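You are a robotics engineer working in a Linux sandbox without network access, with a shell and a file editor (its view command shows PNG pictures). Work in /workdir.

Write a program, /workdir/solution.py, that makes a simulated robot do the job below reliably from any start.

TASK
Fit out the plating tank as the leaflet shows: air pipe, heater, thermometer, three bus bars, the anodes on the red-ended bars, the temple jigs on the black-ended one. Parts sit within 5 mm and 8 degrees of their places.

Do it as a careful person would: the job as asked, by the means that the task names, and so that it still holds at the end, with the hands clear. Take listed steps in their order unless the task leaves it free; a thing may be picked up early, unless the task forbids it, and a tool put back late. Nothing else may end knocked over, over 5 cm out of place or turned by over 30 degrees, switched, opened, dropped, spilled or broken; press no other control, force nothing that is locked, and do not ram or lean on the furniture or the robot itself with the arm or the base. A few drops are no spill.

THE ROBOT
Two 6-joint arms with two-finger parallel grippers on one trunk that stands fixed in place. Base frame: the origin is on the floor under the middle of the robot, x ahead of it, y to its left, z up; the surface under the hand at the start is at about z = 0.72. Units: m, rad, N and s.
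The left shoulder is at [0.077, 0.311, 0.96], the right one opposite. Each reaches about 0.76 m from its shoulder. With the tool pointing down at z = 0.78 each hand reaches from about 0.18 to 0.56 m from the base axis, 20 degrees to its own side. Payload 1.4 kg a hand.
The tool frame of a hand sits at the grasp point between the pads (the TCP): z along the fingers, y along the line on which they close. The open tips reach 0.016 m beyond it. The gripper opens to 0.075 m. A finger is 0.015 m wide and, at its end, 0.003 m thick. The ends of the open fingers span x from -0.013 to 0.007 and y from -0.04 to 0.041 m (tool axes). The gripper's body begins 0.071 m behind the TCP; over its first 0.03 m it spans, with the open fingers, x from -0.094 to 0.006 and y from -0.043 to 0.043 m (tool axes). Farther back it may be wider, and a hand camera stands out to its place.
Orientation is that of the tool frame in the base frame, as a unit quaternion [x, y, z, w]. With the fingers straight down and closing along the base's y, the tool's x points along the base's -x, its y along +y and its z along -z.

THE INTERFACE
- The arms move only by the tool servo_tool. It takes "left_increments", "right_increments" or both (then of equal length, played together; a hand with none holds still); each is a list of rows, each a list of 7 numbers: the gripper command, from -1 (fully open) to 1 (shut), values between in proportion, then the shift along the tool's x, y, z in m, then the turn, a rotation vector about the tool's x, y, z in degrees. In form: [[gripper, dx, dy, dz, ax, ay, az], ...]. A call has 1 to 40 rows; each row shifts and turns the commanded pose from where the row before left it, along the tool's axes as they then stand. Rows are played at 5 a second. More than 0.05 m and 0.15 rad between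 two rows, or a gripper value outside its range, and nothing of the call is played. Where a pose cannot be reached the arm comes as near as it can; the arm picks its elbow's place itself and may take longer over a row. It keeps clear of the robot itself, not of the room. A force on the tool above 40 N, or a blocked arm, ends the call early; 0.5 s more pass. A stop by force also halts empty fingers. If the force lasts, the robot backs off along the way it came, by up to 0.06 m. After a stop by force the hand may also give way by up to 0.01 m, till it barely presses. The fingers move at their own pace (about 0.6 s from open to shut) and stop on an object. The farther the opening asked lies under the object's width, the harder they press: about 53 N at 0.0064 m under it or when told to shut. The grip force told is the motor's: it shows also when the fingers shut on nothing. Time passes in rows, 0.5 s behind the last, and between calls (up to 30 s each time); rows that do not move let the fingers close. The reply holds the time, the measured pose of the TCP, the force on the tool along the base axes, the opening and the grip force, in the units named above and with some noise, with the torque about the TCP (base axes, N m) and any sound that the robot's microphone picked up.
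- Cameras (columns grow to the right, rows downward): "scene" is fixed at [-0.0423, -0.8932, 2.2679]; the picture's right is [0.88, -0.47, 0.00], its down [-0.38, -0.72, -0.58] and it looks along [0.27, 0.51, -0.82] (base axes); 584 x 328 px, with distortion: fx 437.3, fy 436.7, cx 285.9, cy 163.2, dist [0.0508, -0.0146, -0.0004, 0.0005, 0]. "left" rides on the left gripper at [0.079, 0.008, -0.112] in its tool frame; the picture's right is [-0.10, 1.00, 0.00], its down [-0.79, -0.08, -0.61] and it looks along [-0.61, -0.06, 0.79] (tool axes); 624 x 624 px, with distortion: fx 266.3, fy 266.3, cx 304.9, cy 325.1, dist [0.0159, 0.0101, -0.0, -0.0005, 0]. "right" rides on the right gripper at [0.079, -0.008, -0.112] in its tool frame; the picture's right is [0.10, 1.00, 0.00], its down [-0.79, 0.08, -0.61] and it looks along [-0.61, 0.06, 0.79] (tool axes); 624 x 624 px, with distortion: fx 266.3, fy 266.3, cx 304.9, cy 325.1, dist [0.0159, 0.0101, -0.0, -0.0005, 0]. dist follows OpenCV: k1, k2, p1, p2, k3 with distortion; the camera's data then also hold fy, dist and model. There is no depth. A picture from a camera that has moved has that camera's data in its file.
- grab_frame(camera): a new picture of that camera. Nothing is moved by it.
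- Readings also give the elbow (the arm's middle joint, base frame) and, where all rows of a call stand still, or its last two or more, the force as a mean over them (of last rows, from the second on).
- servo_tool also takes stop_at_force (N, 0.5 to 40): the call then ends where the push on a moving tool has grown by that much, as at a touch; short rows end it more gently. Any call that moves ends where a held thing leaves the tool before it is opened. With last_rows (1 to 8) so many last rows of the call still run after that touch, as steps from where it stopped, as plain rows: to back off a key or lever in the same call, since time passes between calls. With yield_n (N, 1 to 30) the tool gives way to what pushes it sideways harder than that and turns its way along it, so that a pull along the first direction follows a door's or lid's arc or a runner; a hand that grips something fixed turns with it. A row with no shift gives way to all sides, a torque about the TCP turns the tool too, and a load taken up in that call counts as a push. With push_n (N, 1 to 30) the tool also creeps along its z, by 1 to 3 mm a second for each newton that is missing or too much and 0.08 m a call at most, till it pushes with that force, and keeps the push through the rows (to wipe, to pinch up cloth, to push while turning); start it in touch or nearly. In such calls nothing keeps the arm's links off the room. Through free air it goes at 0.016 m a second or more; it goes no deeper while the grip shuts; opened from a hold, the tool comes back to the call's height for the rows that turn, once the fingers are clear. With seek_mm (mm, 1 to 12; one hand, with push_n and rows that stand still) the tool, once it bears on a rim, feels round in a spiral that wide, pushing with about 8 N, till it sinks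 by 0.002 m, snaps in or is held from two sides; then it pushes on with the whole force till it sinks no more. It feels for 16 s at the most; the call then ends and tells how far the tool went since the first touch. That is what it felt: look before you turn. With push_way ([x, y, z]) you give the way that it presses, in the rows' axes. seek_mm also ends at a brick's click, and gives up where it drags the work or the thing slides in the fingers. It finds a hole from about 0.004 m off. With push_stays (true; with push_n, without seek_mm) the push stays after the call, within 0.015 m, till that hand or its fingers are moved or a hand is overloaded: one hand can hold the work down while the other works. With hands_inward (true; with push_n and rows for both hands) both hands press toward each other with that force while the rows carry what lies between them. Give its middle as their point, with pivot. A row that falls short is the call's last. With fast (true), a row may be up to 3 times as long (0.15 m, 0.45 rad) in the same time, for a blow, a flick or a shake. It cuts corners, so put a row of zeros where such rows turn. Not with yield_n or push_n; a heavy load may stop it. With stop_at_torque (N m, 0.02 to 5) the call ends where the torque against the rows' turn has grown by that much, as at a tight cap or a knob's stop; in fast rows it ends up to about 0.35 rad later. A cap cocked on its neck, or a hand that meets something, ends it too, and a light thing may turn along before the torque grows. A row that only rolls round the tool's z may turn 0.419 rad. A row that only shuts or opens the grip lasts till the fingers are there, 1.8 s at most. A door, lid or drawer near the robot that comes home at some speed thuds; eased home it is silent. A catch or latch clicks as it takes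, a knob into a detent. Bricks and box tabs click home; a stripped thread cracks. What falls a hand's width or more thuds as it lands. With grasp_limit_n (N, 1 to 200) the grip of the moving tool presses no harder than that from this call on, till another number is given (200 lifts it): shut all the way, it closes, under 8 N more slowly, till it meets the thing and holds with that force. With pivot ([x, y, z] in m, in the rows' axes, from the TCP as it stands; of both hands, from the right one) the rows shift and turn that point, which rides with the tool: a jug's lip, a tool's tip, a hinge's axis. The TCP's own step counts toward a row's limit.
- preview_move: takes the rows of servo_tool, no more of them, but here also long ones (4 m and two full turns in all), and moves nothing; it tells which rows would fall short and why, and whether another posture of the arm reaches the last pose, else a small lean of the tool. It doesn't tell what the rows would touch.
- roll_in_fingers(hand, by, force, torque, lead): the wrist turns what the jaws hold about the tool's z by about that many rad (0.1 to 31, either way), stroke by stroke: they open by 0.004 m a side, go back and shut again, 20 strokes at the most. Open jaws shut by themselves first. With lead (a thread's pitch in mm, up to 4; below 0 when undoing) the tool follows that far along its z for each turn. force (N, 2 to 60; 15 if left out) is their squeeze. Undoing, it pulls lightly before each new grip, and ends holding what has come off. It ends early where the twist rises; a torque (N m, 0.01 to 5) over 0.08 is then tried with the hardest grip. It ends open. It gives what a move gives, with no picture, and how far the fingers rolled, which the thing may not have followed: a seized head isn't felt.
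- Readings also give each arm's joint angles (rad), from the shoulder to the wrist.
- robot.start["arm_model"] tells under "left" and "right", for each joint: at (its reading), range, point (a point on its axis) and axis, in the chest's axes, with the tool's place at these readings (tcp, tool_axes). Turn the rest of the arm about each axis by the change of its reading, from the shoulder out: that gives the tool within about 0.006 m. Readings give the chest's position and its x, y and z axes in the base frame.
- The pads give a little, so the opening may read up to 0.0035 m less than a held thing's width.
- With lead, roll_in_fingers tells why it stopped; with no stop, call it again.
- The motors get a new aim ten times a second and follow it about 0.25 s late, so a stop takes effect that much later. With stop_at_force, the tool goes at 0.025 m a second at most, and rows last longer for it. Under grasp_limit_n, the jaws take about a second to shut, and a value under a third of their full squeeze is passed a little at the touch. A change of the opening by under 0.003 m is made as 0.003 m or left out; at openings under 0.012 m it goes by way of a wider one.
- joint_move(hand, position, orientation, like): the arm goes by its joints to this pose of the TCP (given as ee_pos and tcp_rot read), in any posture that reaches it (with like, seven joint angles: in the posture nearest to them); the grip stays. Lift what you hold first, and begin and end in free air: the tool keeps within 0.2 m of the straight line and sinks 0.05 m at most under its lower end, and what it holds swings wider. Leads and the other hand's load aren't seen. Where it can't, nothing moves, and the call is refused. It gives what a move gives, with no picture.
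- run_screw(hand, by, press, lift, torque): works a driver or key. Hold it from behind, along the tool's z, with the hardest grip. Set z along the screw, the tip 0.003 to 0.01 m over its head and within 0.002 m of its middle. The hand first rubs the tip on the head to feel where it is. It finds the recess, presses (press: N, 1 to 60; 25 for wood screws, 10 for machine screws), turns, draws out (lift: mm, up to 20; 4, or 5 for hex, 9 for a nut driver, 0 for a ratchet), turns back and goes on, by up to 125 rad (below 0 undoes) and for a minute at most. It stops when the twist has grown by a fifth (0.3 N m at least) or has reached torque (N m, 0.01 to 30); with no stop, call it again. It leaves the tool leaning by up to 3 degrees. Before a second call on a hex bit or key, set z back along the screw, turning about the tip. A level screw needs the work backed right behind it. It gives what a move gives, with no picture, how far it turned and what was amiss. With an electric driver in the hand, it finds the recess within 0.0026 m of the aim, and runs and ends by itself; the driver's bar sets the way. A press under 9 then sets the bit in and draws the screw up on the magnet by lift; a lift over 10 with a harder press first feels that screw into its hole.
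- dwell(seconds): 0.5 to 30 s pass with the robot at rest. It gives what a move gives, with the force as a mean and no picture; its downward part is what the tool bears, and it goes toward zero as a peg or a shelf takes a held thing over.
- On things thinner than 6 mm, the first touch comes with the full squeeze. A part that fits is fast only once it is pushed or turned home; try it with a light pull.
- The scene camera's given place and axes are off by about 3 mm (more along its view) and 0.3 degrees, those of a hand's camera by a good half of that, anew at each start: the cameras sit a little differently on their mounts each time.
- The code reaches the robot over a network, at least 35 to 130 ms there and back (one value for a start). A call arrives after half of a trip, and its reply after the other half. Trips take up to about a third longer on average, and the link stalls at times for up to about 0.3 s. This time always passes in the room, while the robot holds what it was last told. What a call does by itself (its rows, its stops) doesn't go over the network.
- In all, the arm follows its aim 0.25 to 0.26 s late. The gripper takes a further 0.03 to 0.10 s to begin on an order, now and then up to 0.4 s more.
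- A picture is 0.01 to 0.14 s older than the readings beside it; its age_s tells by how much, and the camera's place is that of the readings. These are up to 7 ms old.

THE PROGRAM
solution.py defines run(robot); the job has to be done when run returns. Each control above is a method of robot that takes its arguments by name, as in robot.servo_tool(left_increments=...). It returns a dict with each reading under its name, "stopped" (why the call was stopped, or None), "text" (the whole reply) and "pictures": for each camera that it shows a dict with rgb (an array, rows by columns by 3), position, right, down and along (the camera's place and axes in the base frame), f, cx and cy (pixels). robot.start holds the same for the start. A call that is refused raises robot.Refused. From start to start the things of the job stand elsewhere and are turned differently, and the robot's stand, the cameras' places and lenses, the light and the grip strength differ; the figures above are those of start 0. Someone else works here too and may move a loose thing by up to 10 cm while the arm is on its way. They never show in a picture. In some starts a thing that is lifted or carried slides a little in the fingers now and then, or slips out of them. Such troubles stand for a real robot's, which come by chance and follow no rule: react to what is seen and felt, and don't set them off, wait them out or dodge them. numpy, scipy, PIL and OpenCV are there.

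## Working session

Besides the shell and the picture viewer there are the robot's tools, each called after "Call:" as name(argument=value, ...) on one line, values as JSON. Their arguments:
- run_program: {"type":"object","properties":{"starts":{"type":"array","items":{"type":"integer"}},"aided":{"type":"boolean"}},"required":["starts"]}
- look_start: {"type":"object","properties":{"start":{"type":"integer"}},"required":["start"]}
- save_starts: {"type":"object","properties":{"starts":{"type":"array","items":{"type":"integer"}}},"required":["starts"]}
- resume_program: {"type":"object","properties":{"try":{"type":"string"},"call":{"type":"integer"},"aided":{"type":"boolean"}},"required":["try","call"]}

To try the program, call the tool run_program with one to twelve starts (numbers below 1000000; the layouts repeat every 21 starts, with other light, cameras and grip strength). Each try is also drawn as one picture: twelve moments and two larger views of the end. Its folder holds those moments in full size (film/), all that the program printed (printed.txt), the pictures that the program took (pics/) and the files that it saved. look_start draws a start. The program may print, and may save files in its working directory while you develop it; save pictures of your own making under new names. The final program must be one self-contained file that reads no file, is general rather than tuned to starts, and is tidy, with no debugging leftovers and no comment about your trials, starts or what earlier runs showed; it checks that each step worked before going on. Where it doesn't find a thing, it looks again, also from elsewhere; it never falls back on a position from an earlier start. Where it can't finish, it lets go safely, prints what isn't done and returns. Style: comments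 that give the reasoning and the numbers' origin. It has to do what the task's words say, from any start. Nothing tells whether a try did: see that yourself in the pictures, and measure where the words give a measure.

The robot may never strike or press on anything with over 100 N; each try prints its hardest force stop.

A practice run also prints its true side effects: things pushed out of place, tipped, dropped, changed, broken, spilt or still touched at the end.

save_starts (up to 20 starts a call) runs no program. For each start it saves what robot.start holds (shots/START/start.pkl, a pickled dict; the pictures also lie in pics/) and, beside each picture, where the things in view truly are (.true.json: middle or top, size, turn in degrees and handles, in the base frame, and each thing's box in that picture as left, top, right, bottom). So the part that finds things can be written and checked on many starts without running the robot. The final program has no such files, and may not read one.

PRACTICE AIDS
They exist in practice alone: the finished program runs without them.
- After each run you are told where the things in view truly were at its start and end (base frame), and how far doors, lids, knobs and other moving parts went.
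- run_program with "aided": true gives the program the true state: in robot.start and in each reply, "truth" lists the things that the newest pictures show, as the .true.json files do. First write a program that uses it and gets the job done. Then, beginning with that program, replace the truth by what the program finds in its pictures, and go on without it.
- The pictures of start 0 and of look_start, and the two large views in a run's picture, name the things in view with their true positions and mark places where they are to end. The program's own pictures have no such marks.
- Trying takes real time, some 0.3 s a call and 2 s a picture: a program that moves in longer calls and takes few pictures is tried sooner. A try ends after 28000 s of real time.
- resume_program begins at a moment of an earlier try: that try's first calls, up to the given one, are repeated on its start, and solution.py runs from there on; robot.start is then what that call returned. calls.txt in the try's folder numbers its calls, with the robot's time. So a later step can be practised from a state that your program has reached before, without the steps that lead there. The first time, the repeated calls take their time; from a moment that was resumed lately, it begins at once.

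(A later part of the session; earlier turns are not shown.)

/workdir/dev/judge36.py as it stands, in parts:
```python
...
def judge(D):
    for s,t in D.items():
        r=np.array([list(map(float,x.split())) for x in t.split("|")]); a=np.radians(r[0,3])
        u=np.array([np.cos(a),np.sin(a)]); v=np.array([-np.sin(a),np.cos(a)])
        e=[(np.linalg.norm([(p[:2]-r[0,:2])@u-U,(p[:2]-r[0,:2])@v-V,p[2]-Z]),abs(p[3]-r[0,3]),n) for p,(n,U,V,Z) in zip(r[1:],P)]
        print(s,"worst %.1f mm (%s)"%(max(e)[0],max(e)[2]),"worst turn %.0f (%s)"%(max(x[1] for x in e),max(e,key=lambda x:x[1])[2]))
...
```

```bash
cd /workdir && cat > dev/judge37.py <<'P'
from judge36 import judge
judge({
142:"541 -99 779 -88|540 -83 805 -87|562 13 813 -87|572 -210 809 -88|493 -100 838 -87|540 -97 838 -88|589 -96 838 -88|587 -47 813 -88|591 -148 813 -88|490 -52 813 -87|495 -151 813 -87|542 -158 813 -87|537 -37 813 -88",
143:"560 -74 779 -88|558 -59 805 -88|582 37 813 -79|589 -184 809 -92|512 -76 838 -88|560 -73 838 -88|608 -71 838 -88|606 -21 813 -88|610 -120 813 -88|510 -28 813 -88|514 -126 813 -88|562 -133 813 -87|557 -13 813 -88",
144:"571 -94 779 -88|570 -78 805 -88|595 18 813 -88|601 -204 809 -93|523 -94 838 -88|571 -93 838 -88|620 -91 838 -88|618 -42 813 -88|621 -142 813 -88|521 -45 813 -88|524 -144 813 -88|573 -153 813 -88|569 -33 813 -88",
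145:"590 -93 779 -92|590 -78 805 -92|621 16 813 -92|611 -205 809 -89|542 -90 838 -92|590 -93 838 -93|638 -94 838 -92|640 -45 813 -92|636 -143 813 -92|544 -41 813 -92|540 -140 813 -92|587 -151 813 -92|592 -31 813 -93",
146:"580 -70 779 -83|577 -53 805 -83|593 43 813 -84|619 -177 809 -83|532 -76 838 -83|580 -70 838 -83|627 -63 838 -83|620 -14 813 -83|633 -113 813 -83|526 -28 813 -83|538 -126 813 -83|587 -130 813 -83|572 -10 813 -83",
147:"540 -45 779 -92|540 -29 805 -92|571 64 813 -92|563 -157 809 -90|492 -43 838 -92|540 -45 838 -92|589 -47 838 -92|591 3 813 -92|587 -97 813 -92|494 6 813 -92|490 -94 813 -92|537 -105 813 -92|542 16 813 -92",
148:"555 -78 779 -79|550 -62 805 -79|559 36 813 -77|601 -181 809 -79|507 -87 838 -79|554 -78 838 -79|602 -67 838 -79|592 -19 813 -79|611 -116 813 -79|497 -39 813 -79|516 -135 813 -79|566 -137 813 -78|542 -19 813 -79",
149:"568 -96 779 -85|566 -80 805 -85|583 16 813 -91|604 -204 809 -93|520 -99 838 -85|568 -95 838 -85|616 -90 838 -85|612 -42 813 -85|621 -140 813 -85|516 -51 813 -85|525 -149 813 -85|573 -154 813 -84|562 -35 813 -85",
150:"543 -65 779 -96|544 -51 805 -96|581 42 813 -89|557 -178 809 -96|495 -59 838 -96|543 -63 838 -96|591 -69 838 -96|596 -20 813 -96|586 -118 813 -96|500 -10 813 -96|489 -110 813 -96|536 -124 813 -96|549 -3 813 -96",
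1003:"541 -100 779 -88|540 -84 805 -88|563 12 813 -87|572 -208 809 -89|493 -103 838 -88|540 -99 838 -88|589 -97 838 -88|587 -47 813 -88|591 -147 813 -88|491 -54 813 -88|495 -152 813 -88|543 -159 813 -87|538 -38 813 -88",
2018:"568 -96 779 -85|566 -81 805 -84|584 17 813 -85|605 -205 809 -86|520 -99 838 -85|568 -95 838 -85|616 -92 838 -85|611 -41 813 -85|621 -141 813 -85|515 -50 813 -85|524 -149 813 -85|573 -155 813 -84|562 -35 813 -85",
3042:"572 -93 779 -88|570 -77 805 -88|595 19 813 -88|601 -204 809 -90|525 -95 838 -88|572 -93 838 -88|621 -91 838 -88|619 -41 813 -88|622 -142 813 -88|523 -46 813 -88|526 -144 813 -88|573 -153 813 -87|570 -33 813 -88",
})
P
cd dev && python3 judge37.py; cd ..; cmp solution.py runs/037_start142/solution.py && echo "solution.py is the tested file"
```

```text
142 worst 2.8 mm (jL) worst turn 1 (pipe)
143 worst 2.3 mm (aNL) worst turn 9 (heater)
144 worst 1.9 mm (heater) worst turn 5 (thermo)
145 worst 2.2 mm (jR) worst turn 3 (thermo)
146 worst 1.8 mm (aNL) worst turn 1 (heater)
147 worst 1.5 mm (heater) worst turn 2 (thermo)
148 worst 2.1 mm (pipe) worst turn 2 (heater)
149 worst 1.8 mm (far) worst turn 8 (thermo)
150 worst 2.3 mm (jL) worst turn 7 (heater)
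1003 worst 2.3 mm (thermo) worst turn 1 (heater)
2018 worst 1.6 mm (thermo) worst turn 1 (pipe)
3042 worst 1.5 mm (pipe) worst turn 2 (thermo)
solution.py is the tested file
```

Call:
run_program(starts=[151,153,156,159,162,164,166,167,169,171], aided=false)

```text
start 151: the program ran to its end; ended at 1516 s after 1245 calls; force stops 0; side effects: none; picture: runs/039_start151/film.png
truly, at the start (base frame, m): plating tank middle [0.566, -0.066, 0.779], turned -97.0 degrees; air pipe middle [0.395, -0.367, 0.797], turned -91.0 degrees; rod heater middle [0.373, 0.26, 0.799], turned -75.0 degrees; stem thermometer middle [0.386, 0.211, 0.795], turned -75.0 degrees; red-ended bus bar middle [0.367, -0.078, 0.74], turned -94.0 degrees; black-ended bus bar middle [0.337, -0.075, 0.74], turned -94.0 degrees; red-ended bus bar middle [0.396, -0.08, 0.74], turned -94.0 degrees; nickel anode middle [0.528, 0.234, 0.805], turned -77.0 degrees; nickel anode middle [0.544, 0.162, 0.805], turned -77.0 degrees; nickel anode middle [0.596, 0.249, 0.805], turned -77.0 degrees; nickel anode middle [0.612, 0.177, 0.805], turned -77.0 degrees; temple jig middle [0.473, -0.366, 0.805], turned -94.0 degrees; temple jig middle [0.543, -0.371, 0.805], turned -94.0 degrees; bar rest middle [0.367, -0.078, 0.729], turned -94.0 degrees; heater holder middle [0.379, 0.235, 0.772], turned -75.0 degrees; jig stand middle [0.508, -0.369, 0.78], turned -94.0 degrees
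truly, at the end (base frame, m): plating tank middle [0.566, -0.066, 0.779], turned -97.0 degrees; air pipe middle [0.568, -0.05, 0.805], turned -97.0 degrees; rod heater middle [0.606, 0.041, 0.813], turned -96.0 degrees; stem thermometer middle [0.58, -0.18, 0.809], turned -97.0 degrees; red-ended bus bar middle [0.519, -0.06, 0.838], turned -97.0 degrees; black-ended bus bar middle [0.567, -0.065, 0.838], turned -96.0 degrees; red-ended bus bar middle [0.614, -0.072, 0.838], turned -96.0 degrees; nickel anode middle [0.619, -0.023, 0.813], turned -96.0 degrees; nickel anode middle [0.609, -0.12, 0.813], turned -96.0 degrees; nickel anode middle [0.525, -0.012, 0.813], turned -97.0 degrees; nickel anode middle [0.513, -0.109, 0.813], turned -97.0 degrees; temple jig middle [0.559, -0.124, 0.813], turned -96.0 degrees; temple jig middle [0.573, -0.005, 0.813], turned -96.0 degrees; heater holder middle [0.379, 0.235, 0.772], turned -75.0 degrees; jig stand middle [0.508, -0.369, 0.78], turned -94.0 degrees; anode stand middle [0.57, 0.205, 0.78], turned -77.0 degrees
The tank is fitted out.

start 153: the program ran to its end; ended at 1502 s after 1304 calls; force stops 0; side effects: none; picture: runs/039_start153/film.png
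truly, at the start (base frame, m): plating tank middle [0.567, -0.068, 0.779], turned -89.0 degrees; air pipe middle [0.387, -0.36, 0.797], turned -81.0 degrees; rod heater middle [0.388, 0.242, 0.799], turned -95.0 degrees; stem thermometer middle [0.383, 0.192, 0.795], turned -95.0 degrees; red-ended bus bar middle [0.38, -0.081, 0.74], turned -90.0 degrees; black-ended bus bar middle [0.35, -0.081, 0.74], turned -90.0 degrees; red-ended bus bar middle [0.41, -0.081, 0.74], turned -90.0 degrees; nickel anode middle [0.494, 0.262, 0.805], turned -83.0 degrees; nickel anode middle [0.503, 0.189, 0.805], turned -83.0 degrees; nickel anode middle [0.564, 0.271, 0.805], turned -83.0 degrees; nickel anode middle [0.573, 0.197, 0.805], turned -83.0 degrees; temple jig middle [0.546, -0.357, 0.805], turned -53.0 degrees; temple jig middle [0.602, -0.315, 0.805], turned -53.0 degrees; bar rest middle [0.38, -0.081, 0.729], turned -90.0 degrees; heater holder middle [0.386, 0.217, 0.772], turned -95.0 degrees; jig stand middle [0.574, -0.335, 0.78], turned -53.0 degrees
truly, at the end (base frame, m): plating tank middle [0.567, -0.068, 0.779], turned -89.0 degrees; air pipe middle [0.566, -0.051, 0.805], turned -90.0 degrees; rod heater middle [0.591, 0.043, 0.813], turned -89.0 degrees; stem thermometer middle [0.595, -0.179, 0.809], turned -94.0 degrees; red-ended bus bar middle [0.519, -0.068, 0.838], turned -89.0 degrees; black-ended bus bar middle [0.568, -0.067, 0.838], turned -89.0 degrees; red-ended bus bar middle [0.616, -0.067, 0.838], turned -89.0 degrees; nickel anode middle [0.615, -0.018, 0.813], turned -89.0 degrees; nickel anode middle [0.616, -0.117, 0.813], turned -89.0 degrees; nickel anode middle [0.518, -0.02, 0.813], turned -89.0 degrees; nickel anode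 middle [0.52, -0.118, 0.813], turned -89.0 degrees; temple jig middle [0.568, -0.128, 0.813], turned -89.0 degrees; temple jig middle [0.567, -0.007, 0.813], turned -89.0 degrees; heater holder middle [0.387, 0.216, 0.772], turned -97.0 degrees; jig stand middle [0.574, -0.335, 0.78], turned -53.0 degrees; anode stand middle [0.533, 0.23, 0.78], turned -83.0 degrees
Trying again: the thermometer is held up on its way in.
Trying again: the thermometer is held up on its way in.
The tank is fitted out.

start 156: the program ran to its end; ended at 1587 s after 1316 calls; force stops 0; side effects: none; picture: runs/039_start156/film.png
truly, at the start (base frame, m): plating tank middle [0.569, -0.057, 0.779], turned -79.0 degrees; air pipe middle [0.456, -0.43, 0.797], turned -76.0 degrees; rod heater middle [0.363, 0.26, 0.799], turned -69.0 degrees; stem thermometer middle [0.381, 0.213, 0.795], turned -69.0 degrees; red-ended bus bar middle [0.374, -0.038, 0.74], turned -87.0 degrees; black-ended bus bar middle [0.344, -0.04, 0.74], turned -87.0 degrees; red-ended bus bar middle [0.404, -0.037, 0.74], turned -87.0 degrees; nickel anode middle [0.498, 0.264, 0.805], turned -74.0 degrees; nickel anode middle [0.519, 0.193, 0.805], turned -74.0 degrees; nickel anode middle [0.566, 0.283, 0.805], turned -74.0 degrees; nickel anode middle [0.586, 0.212, 0.805], turned -74.0 degrees; temple jig middle [0.574, -0.317, 0.805], turned -88.0 degrees; temple jig middle [0.644, -0.314, 0.805], turned -88.0 degrees; bar rest middle [0.374, -0.038, 0.729], turned -87.0 degrees; heater holder middle [0.372, 0.237, 0.772], turned -69.0 degrees; jig stand middle [0.609, -0.316, 0.78], turned -88.0 degrees
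truly, at the end (base frame, m): plating tank middle [0.569, -0.057, 0.779], turned -79.0 degrees; air pipe middle [0.564, -0.042, 0.805], turned -79.0 degrees; rod heater middle [0.573, 0.057, 0.813], turned -79.0 degrees; stem thermometer middle [0.616, -0.162, 0.809], turned -80.0 degrees; red-ended bus bar middle [0.522, -0.068, 0.838], turned -79.0 degrees; black-ended bus bar middle [0.569, -0.057, 0.838], turned -79.0 degrees; red-ended bus bar middle [0.617, -0.05, 0.838], turned -79.0 degrees; nickel anode middle [0.607, 0.0, 0.813], turned -79.0 degrees; nickel anode middle [0.626, -0.098, 0.813], turned -79.0 degrees; nickel anode middle [0.512, -0.02, 0.813], turned -79.0 degrees; nickel anode middle [0.531, -0.117, 0.813], turned -79.0 degrees; temple jig middle [0.58, -0.116, 0.813], turned -79.0 degrees; temple jig middle [0.556, 0.002, 0.813], turned -79.0 degrees; heater holder middle [0.372, 0.237, 0.772], turned -69.0 degrees; anode stand middle [0.542, 0.238, 0.78], turned -74.0 degrees; jig stand middle [0.609, -0.316, 0.78], turned -88.0 degrees
The tank is fitted out.

start 159: the program ran to its end; ended at 1375 s after 1232 calls; force stops 0; side effects: none; picture: runs/039_start159/film.png
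truly, at the start (base frame, m): plating tank middle [0.553, -0.079, 0.779], turned -89.0 degrees; air pipe middle [0.4, -0.391, 0.797], turned -87.0 degrees; rod heater middle [0.413, 0.228, 0.799], turned -83.0 degrees; stem thermometer middle [0.42, 0.178, 0.795], turned -83.0 degrees; red-ended bus bar middle [0.392, -0.061, 0.74], turned -84.0 degrees; black-ended bus bar middle [0.362, -0.064, 0.74], turned -84.0 degrees; red-ended bus bar middle [0.421, -0.058, 0.74], turned -84.0 degrees; nickel anode middle [0.549, 0.24, 0.805], turned -110.0 degrees; nickel anode middle [0.524, 0.171, 0.805], turned -110.0 degrees; nickel anode middle [0.615, 0.216, 0.805], turned -110.0 degrees; nickel anode middle [0.589, 0.146, 0.805], turned -110.0 degrees; temple jig middle [0.496, -0.344, 0.805], turned -98.0 degrees; temple jig middle [0.565, -0.354, 0.805], turned -98.0 degrees; bar rest middle [0.392, -0.061, 0.729], turned -84.0 degrees; jig stand middle [0.531, -0.349, 0.78], turned -98.0 degrees; heater holder middle [0.416, 0.203, 0.772], turned -83.0 degrees
truly, at the end (base frame, m): plating tank middle [0.553, -0.079, 0.779], turned -89.0 degrees; air pipe middle [0.552, -0.064, 0.805], turned -89.0 degrees; rod heater middle [0.578, 0.032, 0.813], turned -89.0 degrees; stem thermometer middle [0.581, -0.189, 0.809], turned -95.0 degrees; red-ended bus bar middle [0.504, -0.08, 0.838], turned -89.0 degrees; black-ended bus bar middle [0.553, -0.079, 0.838], turned -89.0 degrees; red-ended bus bar middle [0.601, -0.077, 0.838], turned -89.0 degrees; nickel anode middle [0.6, -0.027, 0.813], turned -89.0 degrees; nickel anode middle [0.602, -0.128, 0.813], turned -89.0 degrees; nickel anode middle [0.503, -0.031, 0.813], turned -89.0 degrees; nickel anode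 middle [0.505, -0.129, 0.813], turned -89.0 degrees; temple jig middle [0.554, -0.138, 0.813], turned -89.0 degrees; temple jig middle [0.552, -0.018, 0.813], turned -89.0 degrees; heater holder middle [0.416, 0.203, 0.772], turned -83.0 degrees; jig stand middle [0.531, -0.349, 0.78], turned -98.0 degrees; anode stand middle [0.569, 0.193, 0.78], turned -110.0 degrees
The tank is fitted out.

start 162: the program ran to its end; ended at 1353 s after 1154 calls; force stops 0; side effects: none; picture: runs/039_start162/film.png
truly, at the start (base frame, m): plating tank middle [0.551, -0.09, 0.779], turned -99.0 degrees; air pipe middle [0.382, -0.385, 0.797], turned -82.0 degrees; rod heater middle [0.429, 0.209, 0.799], turned -93.0 degrees; stem thermometer middle [0.426, 0.159, 0.795], turned -93.0 degrees; red-ended bus bar middle [0.378, -0.064, 0.74], turned -93.0 degrees; black-ended bus bar middle [0.348, -0.062, 0.74], turned -93.0 degrees; red-ended bus bar middle [0.408, -0.066, 0.74], turned -93.0 degrees; nickel anode middle [0.529, 0.211, 0.805], turned -69.0 degrees; nickel anode middle [0.555, 0.141, 0.805], turned -69.0 degrees; nickel anode middle [0.595, 0.235, 0.805], turned -69.0 degrees; nickel anode middle [0.621, 0.166, 0.805], turned -69.0 degrees; temple jig middle [0.491, -0.346, 0.805], turned -82.0 degrees; temple jig middle [0.561, -0.337, 0.805], turned -82.0 degrees; bar rest middle [0.378, -0.064, 0.729], turned -93.0 degrees; heater holder middle [0.427, 0.184, 0.772], turned -93.0 degrees; jig stand middle [0.526, -0.341, 0.78], turned -82.0 degrees
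truly, at the end (base frame, m): plating tank middle [0.551, -0.09, 0.779], turned -99.0 degrees; air pipe middle [0.553, -0.074, 0.805], turned -100.0 degrees; rod heater middle [0.596, 0.014, 0.813], turned -99.0 degrees; stem thermometer middle [0.559, -0.204, 0.809], turned -100.0 degrees; red-ended bus bar middle [0.504, -0.08, 0.838], turned -99.0 degrees; black-ended bus bar middle [0.551, -0.088, 0.838], turned -100.0 degrees; red-ended bus bar middle [0.6, -0.096, 0.838], turned -99.0 degrees; nickel anode middle [0.608, -0.047, 0.813], turned -99.0 degrees; nickel anode middle [0.591, -0.147, 0.813], turned -99.0 degrees; nickel anode middle [0.512, -0.032, 0.813], turned -99.0 degrees; nickel anode middle [0.496, -0.131, 0.813], turned -99.0 degrees; temple jig middle [0.541, -0.148, 0.813], turned -100.0 degrees; temple jig middle [0.561, -0.029, 0.813], turned -100.0 degrees; jig stand middle [0.526, -0.341, 0.78], turned -82.0 degrees; heater holder middle [0.427, 0.184, 0.772], turned -93.0 degrees; anode stand middle [0.575, 0.188, 0.78], turned -69.0 degrees
The tank is fitted out.

start 164: the program ran to its end; ended at 1433 s after 1238 calls; force stops 0; side effects: none; picture: runs/039_start164/film.png
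truly, at the start (base frame, m): plating tank middle [0.559, -0.074, 0.779], turned -88.0 degrees; air pipe middle [0.405, -0.389, 0.797], turned -81.0 degrees; rod heater middle [0.383, 0.244, 0.799], turned -83.0 degrees; stem thermometer middle [0.389, 0.194, 0.795], turned -83.0 degrees; red-ended bus bar middle [0.38, -0.09, 0.74], turned -84.0 degrees; black-ended bus bar middle [0.35, -0.093, 0.74], turned -84.0 degrees; red-ended bus bar middle [0.41, -0.087, 0.74], turned -84.0 degrees; nickel anode middle [0.52, 0.232, 0.805], turned -104.0 degrees; nickel anode middle [0.502, 0.161, 0.805], turned -104.0 degrees; nickel anode middle [0.588, 0.216, 0.805], turned -104.0 degrees; nickel anode middle [0.57, 0.144, 0.805], turned -104.0 degrees; temple jig middle [0.514, -0.365, 0.805], turned -73.0 degrees; temple jig middle [0.581, -0.344, 0.805], turned -73.0 degrees; bar rest middle [0.38, -0.09, 0.729], turned -84.0 degrees; heater holder middle [0.386, 0.219, 0.772], turned -83.0 degrees; jig stand middle [0.548, -0.354, 0.78], turned -73.0 degrees
truly, at the end (base frame, m): plating tank middle [0.56, -0.074, 0.779], turned -88.0 degrees; air pipe middle [0.558, -0.058, 0.805], turned -88.0 degrees; rod heater middle [0.582, 0.037, 0.813], turned -87.0 degrees; stem thermometer middle [0.589, -0.185, 0.809], turned -88.0 degrees; red-ended bus bar middle [0.512, -0.074, 0.838], turned -88.0 degrees; black-ended bus bar middle [0.56, -0.072, 0.838], turned -88.0 degrees; red-ended bus bar middle [0.608, -0.071, 0.838], turned -88.0 degrees; nickel anode middle [0.606, -0.023, 0.813], turned -88.0 degrees; nickel anode middle [0.61, -0.122, 0.813], turned -88.0 degrees; nickel anode middle [0.51, -0.026, 0.813], turned -88.0 degrees; nickel anode middle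 [0.514, -0.125, 0.813], turned -88.0 degrees; temple jig middle [0.562, -0.132, 0.813], turned -88.0 degrees; temple jig middle [0.557, -0.013, 0.813], turned -88.0 degrees; heater holder middle [0.386, 0.219, 0.772], turned -83.0 degrees; jig stand middle [0.548, -0.354, 0.78], turned -73.0 degrees; anode stand middle [0.544, 0.188, 0.78], turned -104.0 degrees
The tank is fitted out.

start 166: the program ran to its end; ended at 1954 s after 1456 calls; force stops 0; side effects: none; picture: runs/039_start166/film.png
truly, at the start (base frame, m): plating tank middle [0.59, -0.093, 0.779], turned -92.0 degrees; air pipe middle [0.396, -0.305, 0.797], turned -93.0 degrees; rod heater middle [0.377, 0.252, 0.799], turned -109.0 degrees; stem thermometer middle [0.361, 0.205, 0.795], turned -109.0 degrees; red-ended bus bar middle [0.364, -0.027, 0.74], turned -91.0 degrees; black-ended bus bar middle [0.334, -0.026, 0.74], turned -91.0 degrees; red-ended bus bar middle [0.394, -0.027, 0.74], turned -91.0 degrees; nickel anode middle [0.502, 0.211, 0.805], turned -83.0 degrees; nickel anode middle [0.511, 0.138, 0.805], turned -83.0 degrees; nickel anode middle [0.572, 0.22, 0.805], turned -83.0 degrees; nickel anode middle [0.581, 0.147, 0.805], turned -83.0 degrees; temple jig middle [0.53, -0.359, 0.805], turned -66.0 degrees; temple jig middle [0.594, -0.33, 0.805], turned -66.0 degrees; bar rest middle [0.364, -0.027, 0.729], turned -91.0 degrees; heater holder middle [0.369, 0.229, 0.772], turned -109.0 degrees; jig stand middle [0.563, -0.344, 0.78], turned -66.0 degrees
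truly, at the end (base frame, m): plating tank middle [0.59, -0.093, 0.779], turned -92.0 degrees; air pipe middle [0.59, -0.077, 0.805], turned -92.0 degrees; rod heater middle [0.62, 0.017, 0.813], turned -92.0 degrees; stem thermometer middle [0.612, -0.205, 0.809], turned -91.0 degrees; red-ended bus bar middle [0.542, -0.09, 0.838], turned -92.0 degrees; black-ended bus bar middle [0.59, -0.091, 0.838], turned -93.0 degrees; red-ended bus bar middle [0.639, -0.093, 0.838], turned -92.0 degrees; nickel anode middle [0.64, -0.044, 0.813], turned -92.0 degrees; nickel anode middle [0.636, -0.144, 0.813], turned -92.0 degrees; nickel anode middle [0.544, -0.041, 0.813], turned -92.0 degrees; nickel anode middle [0.54, -0.14, 0.813], turned -92.0 degrees; temple jig middle [0.587, -0.151, 0.813], turned -93.0 degrees; temple jig middle [0.592, -0.031, 0.813], turned -93.0 degrees; jig stand middle [0.563, -0.344, 0.78], turned -66.0 degrees; anode stand middle [0.541, 0.179, 0.78], turned -83.0 degrees
Trying again: the bus bar has fallen out of the hand.
Trying again: the anode has fallen out of the hand.
The tank is fitted out.

start 167: the program ran to its end; ended at 1601 s after 1385 calls; force stops 0; side effects: none; picture: runs/039_start167/film.png
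truly, at the start (base frame, m): plating tank middle [0.58, -0.07, 0.779], turned -83.0 degrees; air pipe middle [0.386, -0.354, 0.797], turned -86.0 degrees; rod heater middle [0.364, 0.23, 0.799], turned -81.0 degrees; stem thermometer middle [0.372, 0.181, 0.795], turned -81.0 degrees; red-ended bus bar middle [0.398, -0.048, 0.74], turned -95.0 degrees; black-ended bus bar middle [0.369, -0.045, 0.74], turned -95.0 degrees; red-ended bus bar middle [0.428, -0.05, 0.74], turned -95.0 degrees; nickel anode middle [0.522, 0.216, 0.805], turned -74.0 degrees; nickel anode middle [0.543, 0.145, 0.805], turned -74.0 degrees; nickel anode middle [0.589, 0.236, 0.805], turned -74.0 degrees; nickel anode middle [0.61, 0.165, 0.805], turned -74.0 degrees; temple jig middle [0.501, -0.362, 0.805], turned -83.0 degrees; temple jig middle [0.57, -0.353, 0.805], turned -83.0 degrees; bar rest middle [0.398, -0.048, 0.729], turned -95.0 degrees; jig stand middle [0.536, -0.358, 0.78], turned -83.0 degrees; heater holder middle [0.368, 0.205, 0.772], turned -81.0 degrees
truly, at the end (base frame, m): plating tank middle [0.579, -0.07, 0.779], turned -83.0 degrees; air pipe middle [0.577, -0.054, 0.805], turned -83.0 degrees; rod heater middle [0.592, 0.043, 0.813], turned -83.0 degrees; stem thermometer middle [0.619, -0.177, 0.809], turned -83.0 degrees; red-ended bus bar middle [0.532, -0.075, 0.838], turned -83.0 degrees; black-ended bus bar middle [0.58, -0.069, 0.838], turned -83.0 degrees; red-ended bus bar middle [0.627, -0.064, 0.838], turned -83.0 degrees; nickel anode middle [0.621, -0.016, 0.813], turned -83.0 degrees; nickel anode middle [0.633, -0.113, 0.813], turned -83.0 degrees; nickel anode middle [0.525, -0.026, 0.813], turned -83.0 degrees; nickel anode middle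 [0.538, -0.125, 0.813], turned -83.0 degrees; temple jig middle [0.586, -0.13, 0.813], turned -83.0 degrees; temple jig middle [0.572, -0.009, 0.813], turned -83.0 degrees; heater holder middle [0.368, 0.205, 0.772], turned -81.0 degrees; jig stand middle [0.536, -0.358, 0.78], turned -83.0 degrees; anode stand middle [0.566, 0.191, 0.78], turned -74.0 degrees
Trying again: the bus bar does not come free.
The tank is fitted out.

start 169: the program ran to its end; ended at 1602 s after 1417 calls; force stops 0; side effects: none; picture: runs/039_start169/film.png
truly, at the start (base frame, m): plating tank middle [0.555, -0.078, 0.779], turned -79.0 degrees; air pipe middle [0.423, -0.434, 0.797], turned -98.0 degrees; rod heater middle [0.373, 0.205, 0.799], turned -67.0 degrees; stem thermometer middle [0.392, 0.159, 0.795], turned -67.0 degrees; red-ended bus bar middle [0.372, -0.085, 0.74], turned -94.0 degrees; black-ended bus bar middle [0.342, -0.083, 0.74], turned -94.0 degrees; red-ended bus bar middle [0.402, -0.088, 0.74], turned -94.0 degrees; nickel anode middle [0.499, 0.218, 0.805], turned -98.0 degrees; nickel anode middle [0.489, 0.145, 0.805], turned -98.0 degrees; nickel anode middle [0.569, 0.209, 0.805], turned -98.0 degrees; nickel anode middle [0.559, 0.136, 0.805], turned -98.0 degrees; temple jig middle [0.547, -0.343, 0.805], turned -96.0 degrees; temple jig middle [0.617, -0.35, 0.805], turned -96.0 degrees; heater holder middle [0.383, 0.182, 0.772], turned -67.0 degrees; bar rest middle [0.372, -0.085, 0.729], turned -94.0 degrees; anode stand middle [0.529, 0.177, 0.78], turned -98.0 degrees
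truly, at the end (base frame, m): plating tank middle [0.555, -0.078, 0.779], turned -79.0 degrees; air pipe middle [0.551, -0.062, 0.805], turned -79.0 degrees; rod heater middle [0.559, 0.037, 0.813], turned -78.0 degrees; stem thermometer middle [0.603, -0.181, 0.809], turned -79.0 degrees; red-ended bus bar middle [0.507, -0.086, 0.838], turned -79.0 degrees; black-ended bus bar middle [0.555, -0.077, 0.838], turned -79.0 degrees; red-ended bus bar middle [0.602, -0.067, 0.838], turned -79.0 degrees; nickel anode middle [0.592, -0.019, 0.813], turned -79.0 degrees; nickel anode middle [0.612, -0.117, 0.813], turned -79.0 degrees; nickel anode middle [0.497, -0.038, 0.813], turned -79.0 degrees; nickel anode middle [0.517, -0.136, 0.813], turned -79.0 degrees; temple jig middle [0.567, -0.136, 0.813], turned -78.0 degrees; temple jig middle [0.543, -0.018, 0.813], turned -79.0 degrees; heater holder middle [0.383, 0.182, 0.772], turned -67.0 degrees; jig stand middle [0.582, -0.347, 0.78], turned -96.0 degrees; anode stand middle [0.529, 0.177, 0.78], turned -98.0 degrees
Trying again: the anode has slid in the fingers.
The tank is fitted out.

start 171: the program ran to its end; ended at 1413 s after 1194 calls; force stops 0; side effects: none; picture: runs/039_start171/film.png
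truly, at the start (base frame, m): plating tank middle [0.543, -0.065, 0.779], turned -96.0 degrees; air pipe middle [0.363, -0.406, 0.797], turned -94.0 degrees; rod heater middle [0.397, 0.26, 0.799], turned -78.0 degrees; stem thermometer middle [0.408, 0.211, 0.795], turned -78.0 degrees; red-ended bus bar middle [0.383, -0.074, 0.74], turned -90.0 degrees; black-ended bus bar middle [0.353, -0.074, 0.74], turned -90.0 degrees; red-ended bus bar middle [0.413, -0.074, 0.74], turned -90.0 degrees; nickel anode middle [0.553, 0.256, 0.805], turned -126.0 degrees; nickel anode middle [0.509, 0.196, 0.805], turned -126.0 degrees; nickel anode middle [0.61, 0.215, 0.805], turned -126.0 degrees; nickel anode middle [0.566, 0.155, 0.805], turned -126.0 degrees; temple jig middle [0.485, -0.297, 0.805], turned -94.0 degrees; temple jig middle [0.555, -0.302, 0.805], turned -94.0 degrees; bar rest middle [0.383, -0.074, 0.729], turned -90.0 degrees; jig stand middle [0.521, -0.3, 0.78], turned -94.0 degrees; heater holder middle [0.402, 0.235, 0.772], turned -78.0 degrees
truly, at the end (base frame, m): plating tank middle [0.543, -0.065, 0.779], turned -96.0 degrees; air pipe middle [0.544, -0.049, 0.805], turned -96.0 degrees; rod heater middle [0.581, 0.043, 0.813], turned -96.0 degrees; stem thermometer middle [0.556, -0.177, 0.809], turned -97.0 degrees; red-ended bus bar middle [0.495, -0.058, 0.838], turned -96.0 degrees; black-ended bus bar middle [0.543, -0.064, 0.838], turned -96.0 degrees; red-ended bus bar middle [0.591, -0.071, 0.838], turned -96.0 degrees; nickel anode middle [0.596, -0.021, 0.813], turned -96.0 degrees; nickel anode middle [0.585, -0.12, 0.813], turned -96.0 degrees; nickel anode middle [0.5, -0.01, 0.813], turned -96.0 degrees; nickel anode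 middle [0.49, -0.11, 0.813], turned -96.0 degrees; temple jig middle [0.536, -0.124, 0.813], turned -96.0 degrees; temple jig middle [0.549, -0.004, 0.813], turned -96.0 degrees; heater holder middle [0.402, 0.235, 0.772], turned -78.0 degrees; jig stand middle [0.51, -0.316, 0.78], turned -95.0 degrees; anode stand middle [0.559, 0.206, 0.78], turned -126.0 degrees
The tank is fitted out.
```

```bash
cd /workdir && cat > dev/judge39.py <<'P'
from judge36 import judge
judge({
151:"566 -66 779 -97|568 -50 805 -97|606 41 813 -96|580 -180 809 -97|519 -60 838 -97|567 -65 838 -96|614 -72 838 -96|619 -23 813 -96|609 -120 813 -96|525 -12 813 -97|513 -109 813 -97|559 -124 813 -96|573 -5 813 -96",
153:"567 -68 779 -89|566 -51 805 -90|591 43 813 -89|595 -179 809 -94|519 -68 838 -89|568 -67 838 -89|616 -67 838 -89|615 -18 813 -89|616 -117 813 -89|518 -20 813 -89|520 -118 813 -89|568 -128 813 -89|567 -7 813 -89",
156:"569 -57 779 -79|564 -42 805 -79|573 57 813 -79|616 -162 809 -80|522 -68 838 -79|569 -57 838 -79|617 -50 838 -79|607 0 813 -79|626 -98 813 -79|512 -20 813 -79|531 -117 813 -79|580 -116 813 -79|556 2 813 -79",
159:"553 -79 779 -89|552 -64 805 -89|578 32 813 -89|581 -189 809 -95|504 -80 838 -89|553 -79 838 -89|601 -77 838 -89|600 -27 813 -89|602 -128 813 -89|503 -31 813 -89|505 -129 813 -89|554 -138 813 -89|552 -18 813 -89",
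162:"551 -90 779 -99|553 -74 805 -100|596 14 813 -99|559 -204 809 -100|504 -80 838 -99|551 -88 838 -100|600 -96 838 -99|608 -47 813 -99|591 -147 813 -99|512 -32 813 -99|496 -131 813 -99|541 -148 813 -100|561 -29 813 -100",
164:"560 -74 779 -88|558 -58 805 -88|582 37 813 -87|589 -185 809 -88|512 -74 838 -88|560 -72 838 -88|608 -71 838 -88|606 -23 813 -88|610 -122 813 -88|510 -26 813 -88|514 -125 813 -88|562 -132 813 -88|557 -13 813 -88",
166:"590 -93 779 -92|590 -77 805 -92|620 17 813 -92|612 -205 809 -91|542 -90 838 -92|590 -91 838 -93|639 -93 838 -92|640 -44 813 -92|636 -144 813 -92|544 -41 813 -92|540 -140 813 -92|587 -151 813 -93|592 -31 813 -93",
167:"579 -70 779 -83|577 -54 805 -83|592 43 813 -83|619 -177 809 -83|532 -75 838 -83|580 -69 838 -83|627 -64 838 -83|621 -16 813 -83|633 -113 813 -83|525 -26 813 -83|538 -125 813 -83|586 -130 813 -83|572 -9 813 -83",
169:"555 -78 779 -79|551 -62 805 -79|559 37 813 -78|603 -181 809 -79|507 -86 838 -79|555 -77 838 -79|602 -67 838 -79|592 -19 813 -79|612 -117 813 -79|497 -38 813 -79|517 -136 813 -79|567 -136 813 -78|543 -18 813 -79",
171:"543 -65 779 -96|544 -49 805 -96|581 43 813 -96|556 -177 809 -97|495 -58 838 -96|543 -64 838 -96|591 -71 838 -96|596 -21 813 -96|585 -120 813 -96|500 -10 813 -96|490 -110 813 -96|536 -124 813 -96|549 -4 813 -96",
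})
P
(cd dev && python3 judge39.py); cmp solution.py runs/039_start166/solution.py && echo "solution.py is the tested file"; grep -nE "open\(|truth|pickle|import os" solution.py; awk 'length>120' solution.py | wc -l; wc -l solution.py
```

```text
151 worst 2.1 mm (aFR) worst turn 1 (heater)
153 worst 1.5 mm (pipe) worst turn 5 (thermo)
156 worst 2.9 mm (aNL) worst turn 1 (thermo)
159 worst 1.6 mm (aNL) worst turn 6 (thermo)
162 worst 2.5 mm (near) worst turn 1 (pipe)
164 worst 2.0 mm (black) worst turn 1 (heater)
166 worst 2.2 mm (jR) worst turn 1 (thermo)
167 worst 1.5 mm (aFL) worst turn 0 (pipe)
169 worst 1.8 mm (far) worst turn 1 (heater)
171 worst 2.0 mm (near) worst turn 1 (thermo)
solution.py is the tested file
0
2057 solution.py
```

View /workdir/runs/039_start166/film.png

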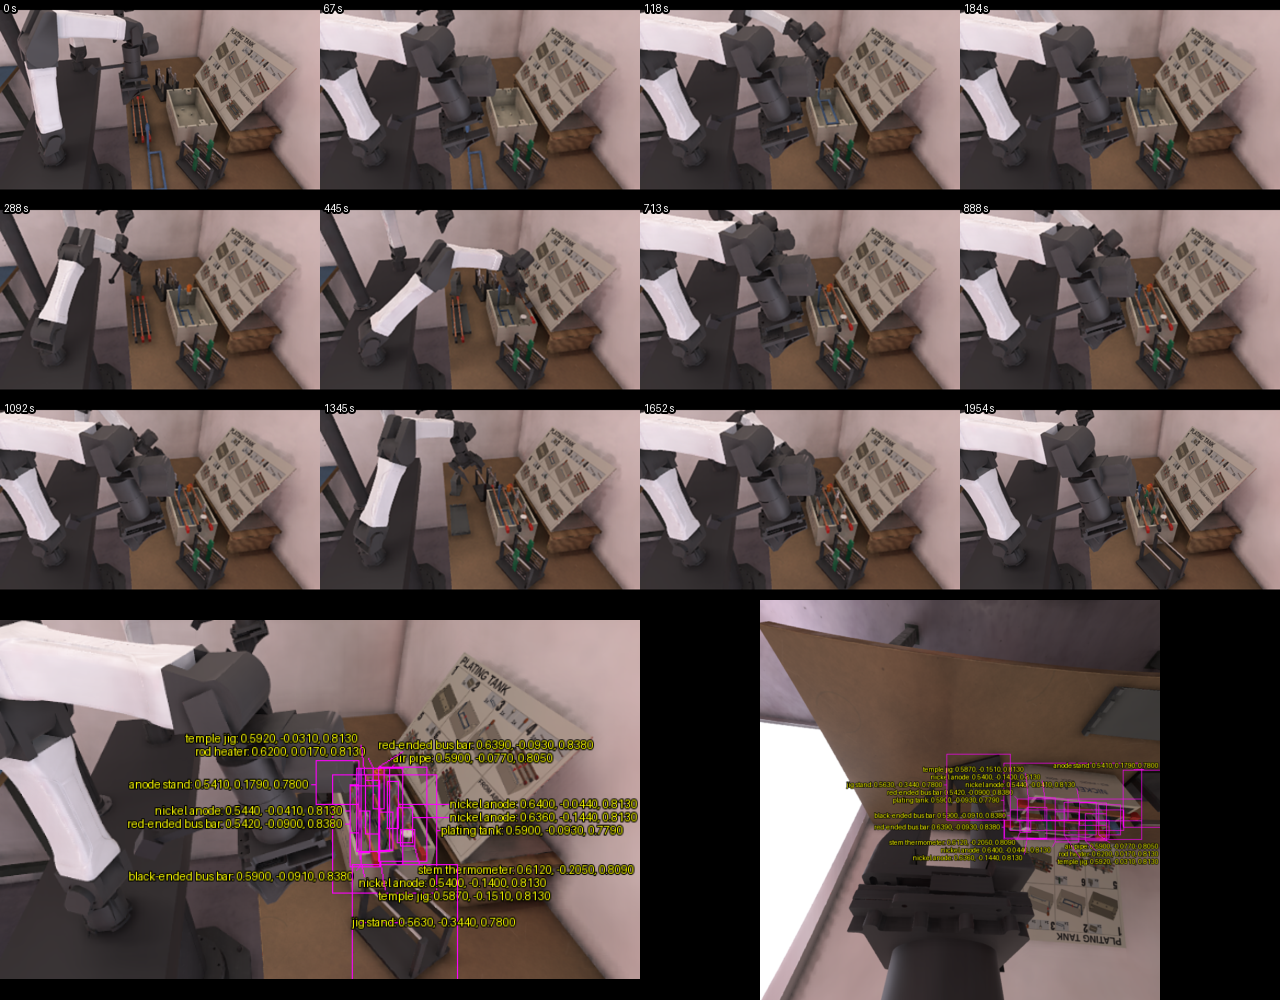

